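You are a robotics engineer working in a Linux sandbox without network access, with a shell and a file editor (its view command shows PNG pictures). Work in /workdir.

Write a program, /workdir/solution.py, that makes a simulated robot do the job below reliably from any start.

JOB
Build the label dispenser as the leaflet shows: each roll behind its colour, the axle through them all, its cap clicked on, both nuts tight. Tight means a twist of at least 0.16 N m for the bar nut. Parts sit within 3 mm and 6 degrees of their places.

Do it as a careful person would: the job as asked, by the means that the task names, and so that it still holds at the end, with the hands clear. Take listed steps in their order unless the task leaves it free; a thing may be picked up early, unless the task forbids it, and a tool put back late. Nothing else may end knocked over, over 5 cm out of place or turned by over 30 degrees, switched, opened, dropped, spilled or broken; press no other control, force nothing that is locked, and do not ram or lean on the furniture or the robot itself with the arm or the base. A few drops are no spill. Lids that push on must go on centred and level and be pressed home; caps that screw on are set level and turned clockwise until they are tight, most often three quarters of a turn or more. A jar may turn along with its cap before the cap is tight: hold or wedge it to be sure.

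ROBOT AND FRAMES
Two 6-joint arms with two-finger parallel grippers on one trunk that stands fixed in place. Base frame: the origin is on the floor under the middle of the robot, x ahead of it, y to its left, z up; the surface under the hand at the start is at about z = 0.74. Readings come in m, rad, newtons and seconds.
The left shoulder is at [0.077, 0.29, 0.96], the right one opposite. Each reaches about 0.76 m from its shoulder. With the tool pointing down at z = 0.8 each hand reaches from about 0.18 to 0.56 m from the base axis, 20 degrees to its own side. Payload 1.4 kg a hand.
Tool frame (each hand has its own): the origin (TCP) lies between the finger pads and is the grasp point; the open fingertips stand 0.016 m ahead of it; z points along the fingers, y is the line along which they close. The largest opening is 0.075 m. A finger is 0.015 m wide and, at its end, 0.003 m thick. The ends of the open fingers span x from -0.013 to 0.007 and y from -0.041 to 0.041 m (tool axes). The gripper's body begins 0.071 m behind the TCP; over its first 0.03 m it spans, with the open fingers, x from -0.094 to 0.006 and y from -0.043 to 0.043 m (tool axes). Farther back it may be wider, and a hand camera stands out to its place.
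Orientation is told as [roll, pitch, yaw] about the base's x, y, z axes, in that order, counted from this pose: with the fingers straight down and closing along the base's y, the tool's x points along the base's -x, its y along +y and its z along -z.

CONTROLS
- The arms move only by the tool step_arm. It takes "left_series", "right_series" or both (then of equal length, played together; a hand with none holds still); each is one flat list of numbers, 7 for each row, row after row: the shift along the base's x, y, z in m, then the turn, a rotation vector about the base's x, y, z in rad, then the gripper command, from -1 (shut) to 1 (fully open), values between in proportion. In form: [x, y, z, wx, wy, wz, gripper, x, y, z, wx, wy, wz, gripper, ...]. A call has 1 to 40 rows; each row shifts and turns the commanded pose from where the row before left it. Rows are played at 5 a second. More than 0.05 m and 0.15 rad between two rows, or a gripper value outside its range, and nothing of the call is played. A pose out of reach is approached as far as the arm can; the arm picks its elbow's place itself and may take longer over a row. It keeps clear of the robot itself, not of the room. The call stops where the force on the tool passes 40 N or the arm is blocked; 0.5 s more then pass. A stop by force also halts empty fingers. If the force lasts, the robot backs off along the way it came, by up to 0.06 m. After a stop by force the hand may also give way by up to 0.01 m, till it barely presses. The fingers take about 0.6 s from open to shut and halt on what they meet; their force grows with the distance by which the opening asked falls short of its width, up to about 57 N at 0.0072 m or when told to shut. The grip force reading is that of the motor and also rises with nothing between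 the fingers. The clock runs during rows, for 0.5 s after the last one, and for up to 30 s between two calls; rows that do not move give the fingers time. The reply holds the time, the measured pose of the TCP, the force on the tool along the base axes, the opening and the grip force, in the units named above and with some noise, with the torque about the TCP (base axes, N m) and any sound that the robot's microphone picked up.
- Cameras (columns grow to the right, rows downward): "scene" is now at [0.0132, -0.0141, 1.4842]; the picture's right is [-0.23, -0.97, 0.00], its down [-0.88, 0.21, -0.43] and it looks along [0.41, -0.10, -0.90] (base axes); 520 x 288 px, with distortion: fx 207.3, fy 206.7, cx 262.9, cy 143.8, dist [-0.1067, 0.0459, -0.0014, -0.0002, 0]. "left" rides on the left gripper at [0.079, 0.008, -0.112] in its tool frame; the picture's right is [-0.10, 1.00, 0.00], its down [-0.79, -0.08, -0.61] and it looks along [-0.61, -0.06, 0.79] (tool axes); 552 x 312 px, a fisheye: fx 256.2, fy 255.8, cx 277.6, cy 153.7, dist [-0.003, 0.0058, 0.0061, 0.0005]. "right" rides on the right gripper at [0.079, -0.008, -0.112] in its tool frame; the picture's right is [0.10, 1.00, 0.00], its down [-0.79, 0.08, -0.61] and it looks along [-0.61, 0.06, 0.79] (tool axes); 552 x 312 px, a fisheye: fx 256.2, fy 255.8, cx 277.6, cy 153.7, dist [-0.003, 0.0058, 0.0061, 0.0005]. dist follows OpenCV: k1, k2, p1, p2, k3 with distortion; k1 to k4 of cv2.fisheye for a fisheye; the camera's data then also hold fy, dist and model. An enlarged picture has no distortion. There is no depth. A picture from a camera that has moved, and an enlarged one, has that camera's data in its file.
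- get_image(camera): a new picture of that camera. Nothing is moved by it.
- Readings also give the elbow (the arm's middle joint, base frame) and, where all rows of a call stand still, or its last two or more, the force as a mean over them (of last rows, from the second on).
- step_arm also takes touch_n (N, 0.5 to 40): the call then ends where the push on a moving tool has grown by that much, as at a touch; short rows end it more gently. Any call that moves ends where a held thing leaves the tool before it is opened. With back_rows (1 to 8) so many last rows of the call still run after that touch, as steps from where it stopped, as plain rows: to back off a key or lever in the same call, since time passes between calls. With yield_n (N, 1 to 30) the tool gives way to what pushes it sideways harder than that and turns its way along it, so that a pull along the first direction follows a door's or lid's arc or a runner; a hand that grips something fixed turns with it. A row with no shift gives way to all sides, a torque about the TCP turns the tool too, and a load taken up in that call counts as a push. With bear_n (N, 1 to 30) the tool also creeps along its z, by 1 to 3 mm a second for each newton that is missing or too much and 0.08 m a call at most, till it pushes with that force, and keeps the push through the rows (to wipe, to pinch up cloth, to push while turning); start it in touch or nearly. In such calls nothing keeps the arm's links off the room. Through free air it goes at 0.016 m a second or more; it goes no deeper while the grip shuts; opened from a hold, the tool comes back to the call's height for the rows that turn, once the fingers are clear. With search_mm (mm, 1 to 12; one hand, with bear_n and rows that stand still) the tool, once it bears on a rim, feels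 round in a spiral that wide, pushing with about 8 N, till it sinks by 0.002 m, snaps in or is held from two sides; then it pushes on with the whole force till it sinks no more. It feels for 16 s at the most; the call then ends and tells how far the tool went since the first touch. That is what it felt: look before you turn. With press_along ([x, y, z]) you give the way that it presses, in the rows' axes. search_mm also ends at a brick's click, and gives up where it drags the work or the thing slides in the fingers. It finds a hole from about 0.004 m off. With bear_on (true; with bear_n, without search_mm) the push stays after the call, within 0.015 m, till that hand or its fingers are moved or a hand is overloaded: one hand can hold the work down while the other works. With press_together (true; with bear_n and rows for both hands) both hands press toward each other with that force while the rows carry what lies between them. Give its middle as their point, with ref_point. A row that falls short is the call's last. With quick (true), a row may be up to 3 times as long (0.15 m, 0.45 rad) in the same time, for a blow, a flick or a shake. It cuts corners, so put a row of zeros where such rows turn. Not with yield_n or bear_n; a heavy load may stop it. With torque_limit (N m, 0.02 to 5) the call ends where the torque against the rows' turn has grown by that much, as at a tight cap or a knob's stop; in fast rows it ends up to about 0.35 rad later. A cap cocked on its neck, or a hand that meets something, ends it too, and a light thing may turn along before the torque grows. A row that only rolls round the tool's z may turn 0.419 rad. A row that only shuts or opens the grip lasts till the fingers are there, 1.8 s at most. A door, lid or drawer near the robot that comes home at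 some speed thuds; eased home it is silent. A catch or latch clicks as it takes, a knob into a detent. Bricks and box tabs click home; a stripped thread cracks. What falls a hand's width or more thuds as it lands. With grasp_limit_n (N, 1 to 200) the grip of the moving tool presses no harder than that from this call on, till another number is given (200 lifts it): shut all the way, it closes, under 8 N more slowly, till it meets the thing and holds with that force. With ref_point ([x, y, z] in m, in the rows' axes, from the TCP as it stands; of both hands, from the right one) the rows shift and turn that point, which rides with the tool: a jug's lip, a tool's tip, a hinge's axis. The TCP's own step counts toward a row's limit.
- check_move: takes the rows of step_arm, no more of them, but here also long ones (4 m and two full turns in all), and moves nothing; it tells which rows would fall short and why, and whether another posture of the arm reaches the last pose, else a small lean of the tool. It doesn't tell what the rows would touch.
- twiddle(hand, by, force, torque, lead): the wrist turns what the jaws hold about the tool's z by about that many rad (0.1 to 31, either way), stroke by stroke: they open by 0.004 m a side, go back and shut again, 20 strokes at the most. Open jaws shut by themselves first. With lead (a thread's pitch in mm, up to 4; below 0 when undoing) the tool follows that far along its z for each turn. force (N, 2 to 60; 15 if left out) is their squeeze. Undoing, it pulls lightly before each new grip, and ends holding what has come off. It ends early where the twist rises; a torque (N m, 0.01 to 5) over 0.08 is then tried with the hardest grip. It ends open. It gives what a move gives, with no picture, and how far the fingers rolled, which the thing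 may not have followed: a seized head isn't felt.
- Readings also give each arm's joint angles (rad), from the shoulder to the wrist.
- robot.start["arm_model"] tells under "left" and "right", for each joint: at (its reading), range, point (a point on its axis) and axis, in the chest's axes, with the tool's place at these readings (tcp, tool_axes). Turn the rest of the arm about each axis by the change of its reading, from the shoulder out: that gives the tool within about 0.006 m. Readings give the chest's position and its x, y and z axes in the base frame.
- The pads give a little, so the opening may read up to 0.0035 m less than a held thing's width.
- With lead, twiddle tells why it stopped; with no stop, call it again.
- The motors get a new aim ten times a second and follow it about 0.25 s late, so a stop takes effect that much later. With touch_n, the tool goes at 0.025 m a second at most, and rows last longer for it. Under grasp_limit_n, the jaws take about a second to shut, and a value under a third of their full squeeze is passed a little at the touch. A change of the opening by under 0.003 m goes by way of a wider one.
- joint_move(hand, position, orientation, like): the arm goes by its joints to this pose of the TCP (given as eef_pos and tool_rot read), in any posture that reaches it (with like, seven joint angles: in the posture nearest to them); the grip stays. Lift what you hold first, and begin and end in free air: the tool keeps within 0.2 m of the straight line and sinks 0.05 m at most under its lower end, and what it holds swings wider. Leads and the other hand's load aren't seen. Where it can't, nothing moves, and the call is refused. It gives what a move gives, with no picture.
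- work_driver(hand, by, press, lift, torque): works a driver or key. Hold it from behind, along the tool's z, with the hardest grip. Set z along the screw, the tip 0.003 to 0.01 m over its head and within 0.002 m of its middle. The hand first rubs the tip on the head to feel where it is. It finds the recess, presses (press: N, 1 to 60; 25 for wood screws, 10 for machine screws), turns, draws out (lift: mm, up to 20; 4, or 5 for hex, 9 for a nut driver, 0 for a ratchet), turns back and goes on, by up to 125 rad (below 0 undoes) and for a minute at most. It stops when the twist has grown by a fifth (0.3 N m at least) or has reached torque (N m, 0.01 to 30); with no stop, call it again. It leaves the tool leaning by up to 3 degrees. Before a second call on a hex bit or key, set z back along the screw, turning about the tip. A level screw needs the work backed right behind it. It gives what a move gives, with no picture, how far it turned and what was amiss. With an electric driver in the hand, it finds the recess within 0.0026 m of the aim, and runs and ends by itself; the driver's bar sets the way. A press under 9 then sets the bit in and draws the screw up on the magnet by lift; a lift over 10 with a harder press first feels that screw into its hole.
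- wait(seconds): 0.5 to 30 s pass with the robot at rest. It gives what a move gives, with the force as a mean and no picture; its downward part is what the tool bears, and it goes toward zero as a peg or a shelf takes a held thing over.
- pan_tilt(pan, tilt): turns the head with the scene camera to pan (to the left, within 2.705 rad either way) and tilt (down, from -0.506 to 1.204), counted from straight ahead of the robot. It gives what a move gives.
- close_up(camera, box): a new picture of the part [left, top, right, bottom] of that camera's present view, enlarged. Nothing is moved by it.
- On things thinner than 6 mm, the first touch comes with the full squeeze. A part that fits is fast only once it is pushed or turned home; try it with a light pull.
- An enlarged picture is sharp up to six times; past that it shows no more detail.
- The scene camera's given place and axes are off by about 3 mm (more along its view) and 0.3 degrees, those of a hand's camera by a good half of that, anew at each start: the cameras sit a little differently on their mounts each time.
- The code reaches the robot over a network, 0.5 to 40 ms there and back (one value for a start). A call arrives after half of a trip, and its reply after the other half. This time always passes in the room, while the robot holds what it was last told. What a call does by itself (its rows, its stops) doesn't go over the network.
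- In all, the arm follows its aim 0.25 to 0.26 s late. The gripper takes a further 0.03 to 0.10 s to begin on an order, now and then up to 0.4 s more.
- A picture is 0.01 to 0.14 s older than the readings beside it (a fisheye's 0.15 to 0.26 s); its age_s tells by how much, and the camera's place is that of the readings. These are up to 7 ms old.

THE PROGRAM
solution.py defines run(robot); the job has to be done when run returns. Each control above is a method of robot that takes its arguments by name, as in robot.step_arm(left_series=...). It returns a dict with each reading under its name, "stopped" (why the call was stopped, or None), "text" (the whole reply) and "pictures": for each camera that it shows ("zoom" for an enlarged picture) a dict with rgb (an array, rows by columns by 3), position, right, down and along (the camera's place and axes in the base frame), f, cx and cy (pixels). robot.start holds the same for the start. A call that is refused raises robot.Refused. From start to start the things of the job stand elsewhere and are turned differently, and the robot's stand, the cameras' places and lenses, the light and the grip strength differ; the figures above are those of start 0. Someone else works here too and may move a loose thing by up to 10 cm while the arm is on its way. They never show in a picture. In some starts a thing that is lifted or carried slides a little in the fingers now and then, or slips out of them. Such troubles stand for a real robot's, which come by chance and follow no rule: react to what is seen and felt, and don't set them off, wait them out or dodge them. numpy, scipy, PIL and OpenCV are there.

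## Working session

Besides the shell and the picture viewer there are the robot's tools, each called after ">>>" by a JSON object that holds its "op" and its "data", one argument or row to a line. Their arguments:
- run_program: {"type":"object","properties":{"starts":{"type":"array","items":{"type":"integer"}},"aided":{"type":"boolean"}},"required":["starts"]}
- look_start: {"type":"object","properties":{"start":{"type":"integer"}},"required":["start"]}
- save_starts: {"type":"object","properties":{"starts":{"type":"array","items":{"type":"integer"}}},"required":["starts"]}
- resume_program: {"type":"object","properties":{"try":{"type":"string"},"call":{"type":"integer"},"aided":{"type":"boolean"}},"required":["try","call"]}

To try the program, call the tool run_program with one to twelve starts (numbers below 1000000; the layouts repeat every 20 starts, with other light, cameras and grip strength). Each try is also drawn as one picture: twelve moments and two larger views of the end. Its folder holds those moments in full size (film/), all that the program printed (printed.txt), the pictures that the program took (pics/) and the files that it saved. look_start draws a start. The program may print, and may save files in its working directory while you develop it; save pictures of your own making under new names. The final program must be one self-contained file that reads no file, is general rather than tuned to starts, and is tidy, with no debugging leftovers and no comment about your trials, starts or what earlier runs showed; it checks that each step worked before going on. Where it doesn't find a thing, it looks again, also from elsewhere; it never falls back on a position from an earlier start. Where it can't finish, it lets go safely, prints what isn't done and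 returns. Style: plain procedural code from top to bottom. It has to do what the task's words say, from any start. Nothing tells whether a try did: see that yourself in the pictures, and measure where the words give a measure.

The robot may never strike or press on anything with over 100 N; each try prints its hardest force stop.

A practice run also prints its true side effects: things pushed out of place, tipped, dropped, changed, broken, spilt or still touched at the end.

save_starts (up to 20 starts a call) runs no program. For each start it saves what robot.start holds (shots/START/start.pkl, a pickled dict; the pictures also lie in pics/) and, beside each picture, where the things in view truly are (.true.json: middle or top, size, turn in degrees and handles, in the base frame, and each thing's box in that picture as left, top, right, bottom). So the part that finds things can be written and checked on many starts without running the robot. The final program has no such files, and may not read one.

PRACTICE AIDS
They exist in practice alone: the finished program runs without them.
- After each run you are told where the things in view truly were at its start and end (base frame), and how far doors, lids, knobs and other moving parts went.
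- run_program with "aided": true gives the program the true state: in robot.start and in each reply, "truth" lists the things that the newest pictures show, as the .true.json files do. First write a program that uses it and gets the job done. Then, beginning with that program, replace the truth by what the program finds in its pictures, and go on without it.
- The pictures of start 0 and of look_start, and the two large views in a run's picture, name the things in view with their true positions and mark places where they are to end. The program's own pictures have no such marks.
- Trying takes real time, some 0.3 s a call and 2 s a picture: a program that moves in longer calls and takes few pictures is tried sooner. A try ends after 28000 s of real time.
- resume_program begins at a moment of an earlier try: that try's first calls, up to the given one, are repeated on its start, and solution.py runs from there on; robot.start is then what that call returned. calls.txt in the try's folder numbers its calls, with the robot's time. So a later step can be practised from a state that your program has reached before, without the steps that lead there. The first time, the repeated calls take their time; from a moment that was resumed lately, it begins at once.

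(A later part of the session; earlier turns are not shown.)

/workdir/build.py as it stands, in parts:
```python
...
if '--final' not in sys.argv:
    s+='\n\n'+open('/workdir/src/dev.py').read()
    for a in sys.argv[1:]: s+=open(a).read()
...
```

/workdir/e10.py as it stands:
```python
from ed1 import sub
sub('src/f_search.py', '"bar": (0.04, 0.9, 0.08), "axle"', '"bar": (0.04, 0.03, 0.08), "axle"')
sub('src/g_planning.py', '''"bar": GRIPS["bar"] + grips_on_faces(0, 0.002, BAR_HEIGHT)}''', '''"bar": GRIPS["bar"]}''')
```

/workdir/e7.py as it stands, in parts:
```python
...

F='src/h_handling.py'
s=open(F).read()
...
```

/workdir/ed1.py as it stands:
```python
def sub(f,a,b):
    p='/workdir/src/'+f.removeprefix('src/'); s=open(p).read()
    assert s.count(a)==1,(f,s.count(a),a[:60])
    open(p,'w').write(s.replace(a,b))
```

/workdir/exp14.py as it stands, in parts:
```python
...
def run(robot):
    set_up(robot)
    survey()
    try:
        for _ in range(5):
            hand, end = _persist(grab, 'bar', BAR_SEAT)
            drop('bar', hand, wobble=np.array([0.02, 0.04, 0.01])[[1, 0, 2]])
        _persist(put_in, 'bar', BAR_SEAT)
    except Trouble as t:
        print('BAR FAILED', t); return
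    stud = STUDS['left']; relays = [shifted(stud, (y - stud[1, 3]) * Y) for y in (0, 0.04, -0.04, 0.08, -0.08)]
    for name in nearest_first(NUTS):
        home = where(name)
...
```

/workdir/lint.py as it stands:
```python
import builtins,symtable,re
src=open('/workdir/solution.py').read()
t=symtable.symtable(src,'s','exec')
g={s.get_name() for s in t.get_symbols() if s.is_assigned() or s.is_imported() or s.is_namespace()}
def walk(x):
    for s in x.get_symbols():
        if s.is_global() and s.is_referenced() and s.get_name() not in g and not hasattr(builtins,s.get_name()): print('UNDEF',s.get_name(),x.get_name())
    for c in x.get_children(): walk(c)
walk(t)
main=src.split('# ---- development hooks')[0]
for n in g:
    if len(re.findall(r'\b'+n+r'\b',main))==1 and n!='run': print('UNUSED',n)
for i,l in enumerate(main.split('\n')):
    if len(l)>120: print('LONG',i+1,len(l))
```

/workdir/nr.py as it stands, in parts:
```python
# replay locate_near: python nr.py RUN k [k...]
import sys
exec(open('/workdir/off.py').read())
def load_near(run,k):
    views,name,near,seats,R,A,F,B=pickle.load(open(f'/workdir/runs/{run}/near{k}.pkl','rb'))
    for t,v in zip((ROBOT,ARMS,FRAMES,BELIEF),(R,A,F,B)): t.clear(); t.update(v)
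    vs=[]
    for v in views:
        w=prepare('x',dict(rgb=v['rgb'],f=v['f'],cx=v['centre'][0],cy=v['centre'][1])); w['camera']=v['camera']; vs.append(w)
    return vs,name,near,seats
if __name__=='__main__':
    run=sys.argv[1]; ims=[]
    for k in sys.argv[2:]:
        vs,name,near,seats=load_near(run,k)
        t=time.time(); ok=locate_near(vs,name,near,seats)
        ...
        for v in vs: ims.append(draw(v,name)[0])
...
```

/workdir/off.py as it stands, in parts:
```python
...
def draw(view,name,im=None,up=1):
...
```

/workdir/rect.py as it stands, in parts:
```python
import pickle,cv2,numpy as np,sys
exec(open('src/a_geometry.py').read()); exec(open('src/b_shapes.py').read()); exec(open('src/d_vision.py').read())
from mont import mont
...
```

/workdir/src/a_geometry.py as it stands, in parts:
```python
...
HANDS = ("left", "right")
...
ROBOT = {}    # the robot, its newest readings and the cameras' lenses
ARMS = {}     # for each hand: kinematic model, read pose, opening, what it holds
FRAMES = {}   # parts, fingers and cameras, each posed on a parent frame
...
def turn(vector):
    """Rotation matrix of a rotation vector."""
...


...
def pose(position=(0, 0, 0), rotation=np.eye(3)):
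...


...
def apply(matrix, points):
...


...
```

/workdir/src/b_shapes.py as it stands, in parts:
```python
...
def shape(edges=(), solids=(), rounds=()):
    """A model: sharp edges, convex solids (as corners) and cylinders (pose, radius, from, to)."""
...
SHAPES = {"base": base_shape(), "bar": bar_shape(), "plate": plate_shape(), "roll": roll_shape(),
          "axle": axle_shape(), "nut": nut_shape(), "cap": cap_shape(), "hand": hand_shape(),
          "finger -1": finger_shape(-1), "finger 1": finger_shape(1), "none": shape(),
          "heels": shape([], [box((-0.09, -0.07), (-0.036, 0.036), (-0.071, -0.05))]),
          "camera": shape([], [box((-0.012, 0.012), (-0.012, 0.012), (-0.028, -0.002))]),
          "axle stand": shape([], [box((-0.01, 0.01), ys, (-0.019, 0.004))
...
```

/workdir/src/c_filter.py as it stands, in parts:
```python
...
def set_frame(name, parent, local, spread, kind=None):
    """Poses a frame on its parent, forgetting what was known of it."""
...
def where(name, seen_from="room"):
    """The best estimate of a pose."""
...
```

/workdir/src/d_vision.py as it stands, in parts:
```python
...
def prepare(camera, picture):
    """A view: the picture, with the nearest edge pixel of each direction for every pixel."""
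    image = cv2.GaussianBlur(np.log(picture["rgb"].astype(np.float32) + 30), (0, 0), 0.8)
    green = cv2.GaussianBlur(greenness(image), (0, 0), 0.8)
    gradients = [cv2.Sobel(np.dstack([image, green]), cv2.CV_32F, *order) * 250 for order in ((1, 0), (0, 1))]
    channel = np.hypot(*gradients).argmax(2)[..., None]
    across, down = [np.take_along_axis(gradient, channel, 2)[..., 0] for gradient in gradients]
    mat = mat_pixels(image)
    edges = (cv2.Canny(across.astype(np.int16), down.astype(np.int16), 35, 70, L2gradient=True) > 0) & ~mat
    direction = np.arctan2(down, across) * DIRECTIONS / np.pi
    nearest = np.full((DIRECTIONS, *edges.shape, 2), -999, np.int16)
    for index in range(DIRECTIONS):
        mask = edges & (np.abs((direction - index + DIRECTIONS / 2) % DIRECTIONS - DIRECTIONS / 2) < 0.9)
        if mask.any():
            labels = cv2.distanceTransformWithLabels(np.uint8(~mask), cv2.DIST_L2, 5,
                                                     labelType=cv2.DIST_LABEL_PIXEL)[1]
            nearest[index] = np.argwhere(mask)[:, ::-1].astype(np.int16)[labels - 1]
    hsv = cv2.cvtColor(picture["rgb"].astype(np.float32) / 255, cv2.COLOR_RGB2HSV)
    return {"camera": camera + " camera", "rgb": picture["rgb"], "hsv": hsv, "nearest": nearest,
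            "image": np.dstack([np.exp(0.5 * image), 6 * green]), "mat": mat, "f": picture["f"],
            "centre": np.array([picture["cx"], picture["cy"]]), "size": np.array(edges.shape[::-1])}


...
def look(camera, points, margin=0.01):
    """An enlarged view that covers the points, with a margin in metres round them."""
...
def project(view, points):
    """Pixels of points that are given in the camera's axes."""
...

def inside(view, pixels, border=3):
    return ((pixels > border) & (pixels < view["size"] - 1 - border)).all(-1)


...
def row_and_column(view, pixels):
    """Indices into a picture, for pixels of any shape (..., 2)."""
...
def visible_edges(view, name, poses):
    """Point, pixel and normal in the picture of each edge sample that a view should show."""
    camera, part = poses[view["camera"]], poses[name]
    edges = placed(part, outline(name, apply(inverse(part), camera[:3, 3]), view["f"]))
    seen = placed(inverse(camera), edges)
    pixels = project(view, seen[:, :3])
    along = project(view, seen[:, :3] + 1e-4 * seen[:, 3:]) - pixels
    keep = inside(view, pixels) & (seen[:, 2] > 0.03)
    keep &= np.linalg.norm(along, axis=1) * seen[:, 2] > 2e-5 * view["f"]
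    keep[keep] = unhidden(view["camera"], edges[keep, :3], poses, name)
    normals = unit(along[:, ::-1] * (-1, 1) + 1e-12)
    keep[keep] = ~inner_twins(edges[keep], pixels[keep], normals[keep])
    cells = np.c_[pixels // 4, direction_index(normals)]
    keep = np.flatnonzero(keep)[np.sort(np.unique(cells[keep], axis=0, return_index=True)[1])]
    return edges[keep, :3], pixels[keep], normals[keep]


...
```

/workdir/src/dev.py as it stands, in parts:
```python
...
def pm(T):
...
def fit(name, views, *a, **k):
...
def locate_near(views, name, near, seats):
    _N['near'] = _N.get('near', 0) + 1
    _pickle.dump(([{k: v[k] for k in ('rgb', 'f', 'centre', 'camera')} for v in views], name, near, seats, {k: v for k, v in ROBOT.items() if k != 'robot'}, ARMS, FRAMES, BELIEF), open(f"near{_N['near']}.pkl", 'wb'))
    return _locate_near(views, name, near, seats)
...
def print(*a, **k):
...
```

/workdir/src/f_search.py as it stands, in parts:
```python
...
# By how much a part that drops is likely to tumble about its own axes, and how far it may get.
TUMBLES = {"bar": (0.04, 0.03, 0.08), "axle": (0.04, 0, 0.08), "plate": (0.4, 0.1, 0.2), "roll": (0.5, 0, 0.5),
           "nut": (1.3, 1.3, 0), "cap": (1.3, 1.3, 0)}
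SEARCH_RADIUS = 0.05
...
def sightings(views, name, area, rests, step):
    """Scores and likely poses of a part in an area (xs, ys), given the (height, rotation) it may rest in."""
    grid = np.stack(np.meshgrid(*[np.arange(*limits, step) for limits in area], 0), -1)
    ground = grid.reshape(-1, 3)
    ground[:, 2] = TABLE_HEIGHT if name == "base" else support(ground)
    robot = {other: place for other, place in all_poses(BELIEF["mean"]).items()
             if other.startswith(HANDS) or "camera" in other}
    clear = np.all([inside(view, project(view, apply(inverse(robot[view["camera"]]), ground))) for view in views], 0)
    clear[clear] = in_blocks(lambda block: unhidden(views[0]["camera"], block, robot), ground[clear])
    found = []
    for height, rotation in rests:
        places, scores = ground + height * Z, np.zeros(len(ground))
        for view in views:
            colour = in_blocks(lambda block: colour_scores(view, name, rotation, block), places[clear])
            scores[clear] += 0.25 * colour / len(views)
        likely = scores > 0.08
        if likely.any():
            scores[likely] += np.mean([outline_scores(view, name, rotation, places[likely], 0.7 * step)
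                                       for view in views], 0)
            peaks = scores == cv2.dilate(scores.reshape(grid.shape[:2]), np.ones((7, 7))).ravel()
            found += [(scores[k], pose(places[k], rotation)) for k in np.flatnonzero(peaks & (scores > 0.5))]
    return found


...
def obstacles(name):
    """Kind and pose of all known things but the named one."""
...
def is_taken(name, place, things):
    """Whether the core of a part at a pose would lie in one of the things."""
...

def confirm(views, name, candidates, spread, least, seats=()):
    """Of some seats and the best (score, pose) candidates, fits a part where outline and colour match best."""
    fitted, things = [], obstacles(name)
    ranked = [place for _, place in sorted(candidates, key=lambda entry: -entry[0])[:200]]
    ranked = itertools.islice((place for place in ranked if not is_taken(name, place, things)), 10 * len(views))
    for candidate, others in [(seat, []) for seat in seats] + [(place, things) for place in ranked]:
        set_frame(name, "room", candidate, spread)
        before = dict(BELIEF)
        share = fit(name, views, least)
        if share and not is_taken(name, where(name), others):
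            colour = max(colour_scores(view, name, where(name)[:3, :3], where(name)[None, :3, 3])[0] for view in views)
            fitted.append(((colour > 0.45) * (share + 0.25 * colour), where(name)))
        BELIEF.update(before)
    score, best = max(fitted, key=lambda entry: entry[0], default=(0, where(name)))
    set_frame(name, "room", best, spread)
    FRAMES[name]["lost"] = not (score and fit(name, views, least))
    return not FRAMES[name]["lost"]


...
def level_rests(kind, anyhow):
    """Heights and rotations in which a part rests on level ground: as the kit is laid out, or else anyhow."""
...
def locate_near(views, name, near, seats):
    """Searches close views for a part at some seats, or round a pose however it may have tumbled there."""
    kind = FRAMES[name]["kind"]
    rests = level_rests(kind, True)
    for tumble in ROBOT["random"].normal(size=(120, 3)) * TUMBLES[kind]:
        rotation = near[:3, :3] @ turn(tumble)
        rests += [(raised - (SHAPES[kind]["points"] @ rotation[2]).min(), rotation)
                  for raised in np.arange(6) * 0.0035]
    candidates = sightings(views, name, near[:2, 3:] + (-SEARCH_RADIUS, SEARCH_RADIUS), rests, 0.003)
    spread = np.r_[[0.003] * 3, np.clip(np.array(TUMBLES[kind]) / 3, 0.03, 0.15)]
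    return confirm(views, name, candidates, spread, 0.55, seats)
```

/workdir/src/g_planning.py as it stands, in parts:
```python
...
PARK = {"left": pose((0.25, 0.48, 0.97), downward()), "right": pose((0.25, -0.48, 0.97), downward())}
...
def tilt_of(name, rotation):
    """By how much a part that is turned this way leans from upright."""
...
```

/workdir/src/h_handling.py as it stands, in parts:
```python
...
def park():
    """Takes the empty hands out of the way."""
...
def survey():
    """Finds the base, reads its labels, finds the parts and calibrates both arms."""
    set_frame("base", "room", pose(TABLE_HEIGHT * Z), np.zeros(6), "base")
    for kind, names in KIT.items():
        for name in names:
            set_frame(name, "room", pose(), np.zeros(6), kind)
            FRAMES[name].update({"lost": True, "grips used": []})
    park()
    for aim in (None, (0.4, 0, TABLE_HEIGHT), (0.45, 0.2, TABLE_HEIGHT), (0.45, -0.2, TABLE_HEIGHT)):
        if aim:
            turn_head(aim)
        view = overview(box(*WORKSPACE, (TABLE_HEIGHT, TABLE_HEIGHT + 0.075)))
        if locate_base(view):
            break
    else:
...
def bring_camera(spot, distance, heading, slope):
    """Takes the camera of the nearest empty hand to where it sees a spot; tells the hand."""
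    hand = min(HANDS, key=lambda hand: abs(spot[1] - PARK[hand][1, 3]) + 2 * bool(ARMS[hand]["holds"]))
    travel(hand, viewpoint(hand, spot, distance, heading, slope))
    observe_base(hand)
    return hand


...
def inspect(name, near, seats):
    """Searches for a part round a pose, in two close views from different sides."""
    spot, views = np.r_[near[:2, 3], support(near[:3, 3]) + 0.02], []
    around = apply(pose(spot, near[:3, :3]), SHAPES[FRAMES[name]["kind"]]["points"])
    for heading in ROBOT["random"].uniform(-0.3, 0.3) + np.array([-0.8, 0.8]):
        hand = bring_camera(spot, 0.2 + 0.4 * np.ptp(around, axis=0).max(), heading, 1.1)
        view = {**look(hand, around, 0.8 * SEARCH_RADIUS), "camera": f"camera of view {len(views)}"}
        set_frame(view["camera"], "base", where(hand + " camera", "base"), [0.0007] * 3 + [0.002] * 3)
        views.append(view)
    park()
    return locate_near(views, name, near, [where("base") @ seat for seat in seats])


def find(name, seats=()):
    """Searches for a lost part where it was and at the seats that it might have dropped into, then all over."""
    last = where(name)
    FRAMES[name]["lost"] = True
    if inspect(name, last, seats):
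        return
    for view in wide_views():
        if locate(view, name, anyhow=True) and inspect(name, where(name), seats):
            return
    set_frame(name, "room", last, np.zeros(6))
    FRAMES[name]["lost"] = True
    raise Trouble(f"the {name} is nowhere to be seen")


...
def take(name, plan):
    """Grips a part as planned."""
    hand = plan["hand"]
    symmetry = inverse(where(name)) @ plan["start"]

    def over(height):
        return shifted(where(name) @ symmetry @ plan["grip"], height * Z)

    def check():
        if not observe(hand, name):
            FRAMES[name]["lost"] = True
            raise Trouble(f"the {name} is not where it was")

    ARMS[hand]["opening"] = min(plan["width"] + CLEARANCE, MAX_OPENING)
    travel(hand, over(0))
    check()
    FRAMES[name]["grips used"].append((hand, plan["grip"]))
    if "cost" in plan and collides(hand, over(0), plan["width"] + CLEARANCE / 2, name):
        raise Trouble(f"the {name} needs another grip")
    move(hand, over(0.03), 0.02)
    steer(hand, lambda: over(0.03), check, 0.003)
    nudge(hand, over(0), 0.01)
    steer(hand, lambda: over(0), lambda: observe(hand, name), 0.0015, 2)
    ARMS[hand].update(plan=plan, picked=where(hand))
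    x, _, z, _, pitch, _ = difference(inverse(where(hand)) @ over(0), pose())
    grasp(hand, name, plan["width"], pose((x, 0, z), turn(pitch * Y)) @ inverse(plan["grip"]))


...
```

```bash
cd /workdir; cat src/e_motion.py | sed -n 1,93p; sed -n '/^def grasp/,/^def let_go/p' src/c_filter.py src/e_motion.py | head -5; grep -n "def " src/a_geometry.py src/c_filter.py
```

```text
# ---------------------------------------------------------------- moving the arms

def rows_for(hand, steps):
    grip = 2 * ARMS[hand]["opening"] / MAX_OPENING - 1
    return {hand + "_series": [float(value) for step in steps for value in (*step, grip)]}


def check_hands():
    """Raises if a part has left the fingers."""
    for hand, arm in ARMS.items():
        if arm["holds"] and arm["gap"] < arm["width"] - 0.003:
            name = arm["holds"]
            release(hand, "room")
            FRAMES[name]["lost"] = True
            raise Trouble(f"the {name} slipped out of the {hand} hand")


def play(hand, steps, settle=1, **options):
    """Plays rows of shift and turn; tells whether a limit given in the options ended them."""
    steps = list(steps) + [np.zeros(6)] * settle
    for first in range(0, len(steps), 40):
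        reply = ROBOT["robot"].step_arm(**rows_for(hand, steps[first:first + 40]), **options)
        note_readings(reply)
        check_hands()
        if reply["stopped"] and not options:
            raise Trouble(f"the {hand} hand was stopped: {reply['stopped']}")
        if reply["stopped"]:
            return True
    return False


def equal_steps(change, step=0.02):
    count = int(max(np.linalg.norm(change[:3]) / step, np.linalg.norm(change[3:]) / (4 * step))) + 1
    return [change / count] * count


def shift_hand(hand, shift, step=0.01, **options):
    return play(hand, equal_steps(np.r_[shift, 0, 0, 0], step), **options)


def move(hand, goal, step=0.01, **options):
    """Takes the tool to a true pose on a straight line, turning the way that the joints allow."""
    arm = ARMS[hand]
    reading, angles, room = reading_for(hand, goal)
    if room < 0:
        raise Trouble(f"the {hand} hand does not reach its goal")
    change = difference(reading, arm["read"])
    if np.linalg.norm(change[3:]) < 1.5:
        return play(hand, equal_steps(change, step), **options)
    middle = pose(arm["read"][:3, 3] + change[:3] / 2, chain(hand, (angles + arm["angles"]) / 2)[0][:3, :3])
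    halves = difference(middle, arm["read"]), difference(reading, middle)
    return play(hand, equal_steps(halves[0], step) + equal_steps(halves[1], step), **options)


def nudge(hand, goal, step=0.005):
    """Shifts the command by what the tool still lacks of a true pose."""
    play(hand, equal_steps(difference(goal, where(hand)), step))


def follow(hand, goals, **options):
    """Takes the tool along true poses that lie close together, from the first one, where it is."""
    readings = [reading_for(hand, goal)[0] for goal in goals]
    return play(hand, [difference(after, before) for before, after in itertools.pairwise(readings)], **options)


def set_opening(hand, opening, **options):
    ARMS[hand]["opening"] = min(opening, MAX_OPENING)
    play(hand, [], settle=2, **options)


def grasp(hand, name, width, held):
    """Shuts the fingers on a part of this width, which brings it into a known pose between them."""
    opening = ARMS[hand]["opening"]
    set_opening(hand, 0, grasp_limit_n=200)
    if not width - 0.0035 < ARMS[hand]["gap"] < width + 0.0025:
        set_opening(hand, opening)
        FRAMES[name]["lost"] = True
        raise Trouble(f"the {name} is not between the fingers")
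    set_frame(name, hand, held, [0.0007] * 3 + [0.015] * 3)
    ARMS[hand].update(holds=name, width=ARMS[hand]["gap"])


def release(hand, parent):
    name = ARMS[hand]["holds"]
    set_frame(name, parent, where(name, parent), [0.001] * 3 + [0.02] * 3)
    ARMS[hand]["holds"] = None


def let_go(hand, clearance=0.012):
    release(hand, "base")
    set_opening(hand, ARMS[hand]["width"] + clearance)
def grasp(hand, name, width, held):
    """Shuts the fingers on a part of this width, which brings it into a known pose between them."""
    opening = ARMS[hand]["opening"]
    set_opening(hand, 0, grasp_limit_n=200)
    if not width - 0.0035 < ARMS[hand]["gap"] < width + 0.0025:
src/a_geometry.py:31:def turn(vector):
src/a_geometry.py:36:def turn_vector(rotation):
src/a_geometry.py:44:def pose(position=(0, 0, 0), rotation=np.eye(3)):
src/a_geometry.py:51:def inverse(matrix):
src/a_geometry.py:55:def apply(matrix, points):
src/a_geometry.py:59:def shifted(matrix, shift):
src/a_geometry.py:63:def turned_about(point, vector):
src/a_geometry.py:69:def difference(goal, start):
src/a_geometry.py:74:def unit(vector):
src/a_geometry.py:78:def angle_between(first, second):
src/a_geometry.py:82:def shortest_turn(start, end):
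src/a_geometry.py:88:def spins(axis, count):
src/a_geometry.py:92:def downward(yaw=0.0, pitch=0.0, roll=0.0):
src/a_geometry.py:97:def twists(axes, points):
src/c_filter.py:3:def chain(hand, angles):
src/c_filter.py:14:def joints_for(hand, goal):
src/c_filter.py:32:def gravity_torques(tool, axes, points):
src/c_filter.py:52:def new_states(spread, mean=0.0):
src/c_filter.py:62:def fade(indices, keep, spread):
src/c_filter.py:70:def set_frame(name, parent, local, spread, kind=None):
src/c_filter.py:78:def arm_error(hand, angles, mean):
src/c_filter.py:94:def frame(name, mean):
src/c_filter.py:110:def where(name, seen_from="room"):
src/c_filter.py:115:def doubt(name, seen_from):
src/c_filter.py:122:def reading_for(hand, goal):
src/c_filter.py:131:def note_readings(reply):
src/c_filter.py:149:def camera_pose(picture):
src/c_filter.py:154:def set_up(robot):
```

```bash
cd /workdir; cat > e11.py <<'EOF'
from ed1 import sub
sub('src/f_search.py', '''def confirm(views, name, candidates, spread, least, seats=()):
    """Of some seats and the best (score, pose) candidates, fits a part where outline and colour match best."""
    fitted, things = [], obstacles(name)
    ranked = [place for _, place in sorted(candidates, key=lambda entry: -entry[0])[:200]]
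    ranked = itertools.islice((place for place in ranked if not is_taken(name, place, things)), 10 * len(views))
    for candidate, others in [(seat, []) for seat in seats] + [(place, things) for place in ranked]:
''', '''def shortlist(name, candidates, things, count):
    """The poses of the best (score, pose) candidates that differ from each other and lie in none of the things."""
    tried, chosen = [], []
    for _, place in sorted(candidates, key=lambda entry: -entry[0]):
        if len(chosen) == count or len(tried) == 200:
            break
        if all(np.linalg.norm((place - other)[:3] * (0.015, 0.015, 0.015, 1)) > 0.005 for other in tried):
            tried.append(place)
            chosen += [] if is_taken(name, place, things) else [place]
    return chosen


def confirm(views, name, candidates, spread, least, seats=()):
    """Of some seats and the best (score, pose) candidates, fits a part where outline and colour match best."""
    fitted, things = [], obstacles(name)
    ranked = shortlist(name, candidates, things, 10 * len(views))
    for candidate, others in [(seat, []) for seat in seats] + [(place, things) for place in ranked]:
''')
sub('src/h_handling.py', '''    last = where(name)
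    FRAMES[name]["lost"] = True
''', '''    last, seats = where(name), [*seats, *FRAMES[name]["picked from"][-1:]]
    FRAMES[name]["lost"] = True
''')
sub('src/h_handling.py', '''            FRAMES[name].update({"lost": True, "grips used": []})''', '''            FRAMES[name].update({"lost": True, "grips used": [], "picked from": []})''')
sub('src/h_handling.py', '''    ARMS[hand].update(plan=plan, picked=where(hand))
''', '''    ARMS[hand].update(plan=plan, picked=where(hand))
    FRAMES[name]["picked from"].append(where(name, "base"))
''')
EOF
python e11.py; sed -n '/^def set_frame/,/^def arm_error/p' src/c_filter.py
cat > nr2.py <<'EOF'
import sys
exec(open('/workdir/nr.py').read().split("if __name__")[0])
for a in sys.argv[1:]:
    run,k=a.split(':')
    vs,name,near,seats=load_near(run,k)
    near=where('base')@pose((0.138,0,0.05),turn(np.radians([1,-10,0])))
    t=time.time(); ok=locate_near(vs,name,near,seats+[where('base')@pose((0.137,0,-0.006))])
    print(run,k,name,ok,pm(where(name,'base')),'tilt',round(np.degrees(tilt_of(name,where(name)[:3,:3]))),FRAMES[name].get('match'),round(time.time()-t,1),flush=True)
EOF
export OMP_NUM_THREADS=1; (python nr2.py 029_start3:{1,2,3,4,6,7} 029_start6:{1,2} > tmp/a.txt &  python nr2.py 029_start8:{1,2,3,7,8} 029_start6:{3,5,7} > tmp/b.txt; wait); cat tmp/a.txt tmp/b.txt | sed 's/np.float64//g' | cut -c1-200
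```

```text
def set_frame(name, parent, local, spread, kind=None):
    """Poses a frame on its parent, forgetting what was known of it."""
    if name not in FRAMES:
        FRAMES[name] = {"states": new_states(np.zeros(6)), "kind": kind or "none"}
    FRAMES[name].update(parent=parent, local=local, lost=False)
    fade(FRAMES[name]["states"], np.zeros(6), spread)


def arm_error(hand, angles, mean):
029_start3 1 bar True [136.25  -0.55  -6.65  -0.16   0.77   0.22] tilt 1 {'share': (0.662109375), 'count': 512, 'surprise': (0.6356489779970714)} 28.2
029_start3 2 bar True [136.79  -0.49  -7.36   0.09   1.12   0.27] tilt 1 {'share': (0.7724550898203593), 'count': 501, 'surprise': (1.1713653821087937)} 27.8
029_start3 3 bar True [ 135.98   -1.89   -7.75   -1.48    0.78 -179.61] tilt 1 {'share': (0.6431372549019608), 'count': 510, 'surprise': (1.331162163562442)} 27.2
029_start3 4 bar True [ 138.96  -35.62  -14.46    1.13    0.8  -179.57] tilt 1 {'share': (0.5995316159250585), 'count': 427, 'surprise': (0.5441143076475744)} 31.2
029_start3 6 bar True [184.86   6.19 -18.56   5.15   0.08 179.88] tilt 3 {'share': (0.7514677103718199), 'count': 511, 'surprise': (1.7676000890106807)} 33.4
029_start3 7 bar True [189.52   1.34 -24.08   1.82   0.03 179.9 ] tilt 1 {'share': (0.8611111111111112), 'count': 468, 'surprise': (2.0803387348904576)} 27.3
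029_start6 1 bar True [131.85  -3.37  -6.83   0.02  -0.33  -0.14] tilt 0 {'share': (0.7242888402625821), 'count': 457, 'surprise': (1.1384438644013493)} 21.8
029_start6 2 bar True [ 126.91   -3.79   -6.06   -0.86    0.82 -179.04] tilt 1 {'share': (0.6949152542372882), 'count': 472, 'surprise': (0.8104212146123795)} 28.3
029_start8 1 bar True [142.03  -0.32  -8.    -0.27  -1.13  -0.62] tilt 1 {'share': (0.6876355748373102), 'count': 461, 'surprise': (1.3696980853151544)} 27.5
029_start8 2 bar True [152.46 -15.86 -24.01   0.12 -23.33  -1.32] tilt 23 {'share': (0.8471337579617835), 'count': 314, 'surprise': (1.5646601485212455)} 29.4
029_start8 3 bar True [143.05  -1.92  -6.96   0.25   0.26  -1.43] tilt 0 {'share': (0.7723214285714286), 'count': 448, 'surprise': (0.662408724140782)} 27.4
029_start8 7 bar True [145.55  -3.94  -6.25   0.49   0.14  -1.11] tilt 1 {'share': (0.7887323943661971), 'count': 426, 'surprise': (0.8142280298877155)} 28.6
029_start8 8 bar True [177.64  -3.03 -21.25   0.61 -13.72   0.01] tilt 14 {'share': (0.7328605200945626), 'count': 423, 'surprise': (1.0970225227164454)} 30.8
029_start6 3 bar True [134.31  10.88 -22.3    0.84 -17.19   0.69] tilt 17 {'share': (0.6411149825783972), 'count': 287, 'surprise': (2.113079217932371)} 26.7
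029_start6 5 bar True [128.7    1.17 -10.18   0.07  -0.74   0.55] tilt 1 {'share': (0.6941747572815534), 'count': 412, 'surprise': (0.9892738460213477)} 25.0
029_start6 7 bar True [ 126.63   -3.54   -6.6    -1.95   -0.01 -179.51] tilt 1 {'share': (0.7370892018779343), 'count': 426, 'surprise': (0.35563628189346763)} 22.3
```

```bash
cd /workdir; cat > e12.py <<'EOF'
from ed1 import sub
sub('src/f_search.py', '''    rests = level_rests(kind, True)
    for tumble in ROBOT["random"].normal(size=(120, 3)) * TUMBLES[kind]:
        rotation = near[:3, :3] @ turn(tumble)
''', '''    rests, upright = level_rests(kind, True), turn(np.arctan2(-near[0, 1], near[1, 1]) * Z)
    for tumble in ROBOT["random"].normal(size=(120, 3)) * TUMBLES[kind]:
        rotation = upright @ turn(tumble)
''')
sub('src/f_search.py', '"bar": (0.04, 0.03, 0.08), "axle": (0.04, 0, 0.08)', '"bar": (0.02, 0, 0.05), "axle": (0.02, 0, 0.05)')
sub('src/f_search.py', '''np.clip(np.array(TUMBLES[kind]) / 3, 0.03, 0.15)]''', '''np.clip(np.array(TUMBLES[kind]) / 3, 0.02, 0.15)]''')
EOF
python e12.py; export OMP_NUM_THREADS=1; (python nr2.py 029_start3:{1,2,3,4,6,7} 029_start6:{1,2} > tmp/a.txt &  python nr2.py 029_start8:{1,2,3,7,8} 029_start6:{3,5,7} > tmp/b.txt; wait); cat tmp/a.txt tmp/b.txt | sed 's/np.float64//g' | cut -c1-200
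```

```text
029_start3 1 bar True [136.19  -0.69  -6.47  -0.05   0.67   0.27] tilt 1 {'share': (0.6640625), 'count': 512, 'surprise': (0.8259142886037172)} 28.2
029_start3 2 bar True [136.78  -0.49  -7.29   0.09   0.94   0.26] tilt 1 {'share': (0.7704590818363274), 'count': 501, 'surprise': (1.285454110162618)} 27.8
029_start3 3 bar True [136.23  -2.42  -8.2    0.78   0.47   0.49] tilt 1 {'share': (0.6470588235294118), 'count': 510, 'surprise': (1.58395702172328)} 28.5
029_start3 4 bar True [137.81 -36.48 -11.86   0.1    0.05   0.25] tilt 0 {'share': (0.5971563981042654), 'count': 422, 'surprise': (0.638212254359331)} 29.5
029_start3 6 bar True [184.91   6.13 -18.52   0.06   2.57   0.03] tilt 3 {'share': (0.744140625), 'count': 512, 'surprise': (1.8923196905759176)} 30.2
029_start3 7 bar True [190.12   1.38 -24.93  -0.4    0.86  -0.37] tilt 1 {'share': (0.8742004264392325), 'count': 469, 'surprise': (1.187907297061486)} 24.8
029_start6 1 bar True [131.63  -3.66  -6.7    0.14   0.27  -0.06] tilt 0 {'share': (0.7248908296943232), 'count': 458, 'surprise': (0.7070052813149887)} 22.3
029_start6 2 bar True [127.07  -3.66  -6.22   0.4    0.3    0.88] tilt 1 {'share': (0.6949152542372882), 'count': 472, 'surprise': (1.0442894801966063)} 26.5
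029_start8 1 bar True [141.74  -0.28  -7.71  -0.2   -0.19  -0.6 ] tilt 0 {'share': (0.6861471861471862), 'count': 462, 'surprise': (0.4808705218703891)} 29.9
029_start8 2 bar True [143.49  -2.58  -7.42   0.42  -0.2   -1.28] tilt 0 {'share': (0.7242990654205608), 'count': 428, 'surprise': (0.4611569551503831)} 30.1
029_start8 3 bar True [143.06  -1.92  -6.96   0.25   0.24  -1.43] tilt 0 {'share': (0.7723214285714286), 'count': 448, 'surprise': (0.6653523028650462)} 29.0
029_start8 7 bar True [145.55  -3.89  -6.25   0.46   0.16  -1.12] tilt 0 {'share': (0.7887323943661971), 'count': 426, 'surprise': (0.7909855435776024)} 27.2
029_start8 8 bar True [175.41  -3.01 -20.44   0.86   3.12   0.42] tilt 3 {'share': (0.7195876288659794), 'count': 485, 'surprise': (1.9329685735157844)} 29.6
029_start6 3 bar True [128.23  -4.73 -10.31  -0.25  -0.1    0.42] tilt 0 {'share': (0.6323185011709602), 'count': 427, 'surprise': (1.297791246305248)} 21.0
029_start6 5 bar True [127.45  -5.84  -7.19   0.96   0.23   0.89] tilt 1 {'share': (0.6995192307692307), 'count': 416, 'surprise': (0.9009985863563651)} 21.3
029_start6 7 bar True [126.73  -3.55  -6.76   0.02   0.96   0.49] tilt 1 {'share': (0.7370892018779343), 'count': 426, 'surprise': (0.5421905307915528)} 22.6
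```

```bash
cd /workdir; cat > nr3.py <<'EOF'
import sys
exec(open('/workdir/nr.py').read().split("if __name__")[0])
ims=[]
for a,p in (('029_start3:4',(0.1365,-0.0007,-0.0065)),('029_start3:6',(0.190,0.001,-0.025))):
    run,k=a.split(':')
    vs,name,near,seats=load_near(run,k)
    set_frame(name,'room',where('base')@pose(p),[0.003]*3+[0.02]*3)
    print(fit(name,vs,0.3),pm(where(name,'base')),FRAMES[name]['match'])
    for v in vs: ims.append(draw(v,name)[0])
h=max(i.shape[0] for i in ims); w=max(i.shape[1] for i in ims)
ims=[np.pad(i,((0,h-i.shape[0]),(0,w-i.shape[1]),(0,0))) for i in ims]
cv2.imwrite('tmp/m.png',np.vstack([np.hstack(ims[i:i+2]) for i in range(0,len(ims),2)]))
EOF
python nr3.py
```

```text
0.5811623246492986 [136.33  -1.57  -8.38   0.07   0.33   0.23] {'share': np.float64(0.5811623246492986), 'count': 499, 'surprise': np.float64(0.8411875582913017)}
0.746588693957115 [189.71   0.95 -26.66  -0.16   0.91  -0.13] {'share': np.float64(0.746588693957115), 'count': 513, 'surprise': np.float64(1.5552513863293285)}
```

View /workdir/tmp/m.png

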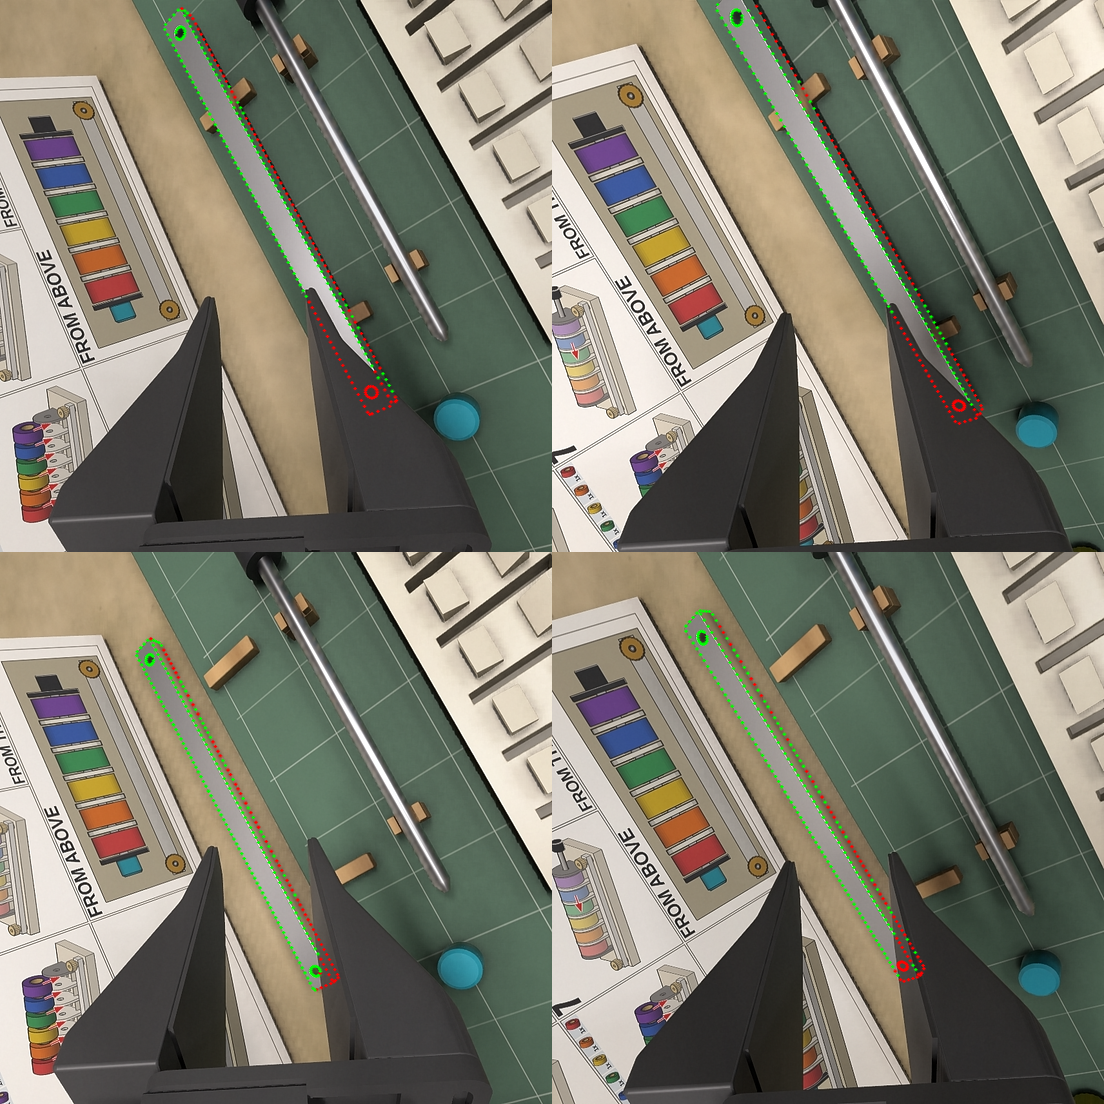

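```bash
cd /workdir; cat > e13.py <<'EOF'
from ed1 import sub
sub('src/d_vision.py', '''            "centre": np.array([picture["cx"], picture["cy"]]), "size": np.array(edges.shape[::-1])}
''', '''            "centre": np.array([picture["cx"], picture["cy"]]), "size": np.array(edges.shape[::-1]),
            "covered": np.zeros(edges.shape, np.uint8)}
''')
sub('src/d_vision.py', '''    keep = inside(view, pixels) & (seen[:, 2] > 0.03)
''', '''    keep = inside(view, pixels) & (seen[:, 2] > 0.03) & (view["covered"][row_and_column(view, pixels)] == 0)
''')
sub('src/d_vision.py', '''def inside(view, pixels, border=3):''', '''def keep_view(view, hand, label):
    """Makes a hand's view outlast its moves: ties it to the base and notes what the fingers cover."""
    for finger in (f"{hand} finger {side}" for side in (-1, 1)):
        for corners in SHAPES[FRAMES[finger]["kind"]]["corners"]:
            pixels = project(view, apply(where(finger, view["camera"]), corners))
            cv2.fillConvexPoly(view["covered"], cv2.convexHull(np.int32(pixels)), 1)
    set_frame(label, "base", where(view["camera"], "base"), [0.0007] * 3 + [0.002] * 3)
    return {**view, "camera": label}


def inside(view, pixels, border=3):''')
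sub('src/h_handling.py', '''    hand = min(HANDS, key=lambda hand: abs(spot[1] - PARK[hand][1, 3]) + 2 * bool(ARMS[hand]["holds"]))
''', '''    side = spot[1] - 0.25 * np.sin(heading)
    hand = min(HANDS, key=lambda hand: abs(side - PARK[hand][1, 3]) + 2 * bool(ARMS[hand]["holds"]))
''')
sub('src/h_handling.py', '''    """Searches for a part round a pose, in two close views from different sides."""''', '''    """Searches for a part round a pose, in two close views from different sides and one from the head."""''')
sub('src/h_handling.py', '''        view = {**look(hand, around, 0.8 * SEARCH_RADIUS), "camera": f"camera of view {len(views)}"}
        set_frame(view["camera"], "base", where(hand + " camera", "base"), [0.0007] * 3 + [0.002] * 3)
        views.append(view)
    park()
''', '''        views.append(keep_view(look(hand, around, 0.8 * SEARCH_RADIUS), hand, f"camera of view {len(views)}"))
    park()
    views.append(look("scene", around, SEARCH_RADIUS))
''')
sub('src/dev.py', '''([{k: v[k] for k in ('rgb', 'f', 'centre', 'camera')} for v in views], name, near''', '''([{k: v[k] for k in ('rgb', 'f', 'centre', 'camera', 'covered')} for v in views], name, near''')
EOF
python e13.py; sed -i "s/w\['camera'\]=v\['camera'\]; vs.append(w)/w['camera']=v['camera']; w['covered']=v.get('covered',w['covered']); vs.append(w)/" nr.py; sed -n '/^def where/,/^def doubt/p' src/c_filter.py; sed -n '/^def set_up/,$p' src/c_filter.py; cat build.py
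```

```text
def where(name, seen_from="room"):
    """The best estimate of a pose."""
    return inverse(frame(seen_from, BELIEF["mean"])[0]) @ frame(name, BELIEF["mean"])[0]


def doubt(name, seen_from):
def set_up(robot):
    """Fills the tables from what the robot tells at the start."""
    start = robot.start
    for table in (ROBOT, ARMS, FRAMES, BELIEF):
        table.clear()
    ROBOT.update(robot=robot, lenses=dict(start["pictures"]), random=np.random.default_rng(0), heard="",
                 stands=[])
    BELIEF.update(mean=np.zeros(0), cov=np.zeros((0, 0)))
    chest = pose(start["chest position"], np.array(start["chest axes"], float).T)
    for hand in HANDS:
        model = start["arm_model"][hand]
        joints = np.flatnonzero(np.abs(model["axis"]).sum(1))
        home = np.array(model["at"])[joints]
        ARMS[hand] = {
            "joints": joints, "home": home, "angles": home, "range": np.array(model["range"])[joints],
            "axes": unit(np.array(model["axis"])[joints]) @ chest[:3, :3].T,
            "points": apply(chest, np.array(model["point"])[joints]),
            "tool": chest @ pose(model["tcp"], turn(turn_vector(np.array(model["tool_axes"]).T))),
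            "shoulder": new_states(SHOULDER_ERROR), "offset": new_states(JOINT_OFFSET), "play": new_states(JOINT_PLAY),
            "sag": new_states(JOINT_SAG / 2, JOINT_SAG), "opening": MAX_OPENING, "holds": None}
        set_frame(hand + " body", hand, pose(), np.zeros(6), "hand")
        for side in (-1, 1):
            set_frame(f"{hand} finger {side}", hand, pose(), np.zeros(6), f"finger {side}")
    note_readings(start)
    for hand in HANDS:
        mount = inverse(ARMS[hand]["read"]) @ camera_pose(start["pictures"][hand])
        set_frame(hand + " camera", hand, mount, [0.002] * 3 + [0.003] * 3, "camera")
    set_frame("scene camera", "room", camera_pose(start["pictures"]["scene"]), SCENE_CAMERA_ERROR)


import sys,glob
# build.py [exp.py] [--final]
parts=sorted(glob.glob('/workdir/src/[a-z]_*.py'))
s=''.join(open(p).read() for p in parts)
if '--final' not in sys.argv:
    s+='\n\n'+open('/workdir/src/dev.py').read()
    for a in sys.argv[1:]: s+=open(a).read()
else: s=s.rstrip()+'\n'
compile(s,'solution.py','exec')
open('/workdir/solution.py','w').write(s)
```

```bash
cd /workdir; cat > e14.py <<'EOF'
from ed1 import sub
sub('src/f_search.py', '''ground))) for view in views], 0)
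''', '''ground)))
                    for view in views[:2]], 0)
''')
EOF
python e14.py; sed -i 's/for _ in range(5):/for _ in range(2):/' exp14.py; python build.py exp14.py; python - <<'EOF'
import pyflakes
EOF
python lint.py
```

```text
UNUSED pm
LONG 1163 121
Traceback (most recent call last):
  File "<stdin>", line 1, in <module>
ModuleNotFoundError: No module named 'pyflakes'
```

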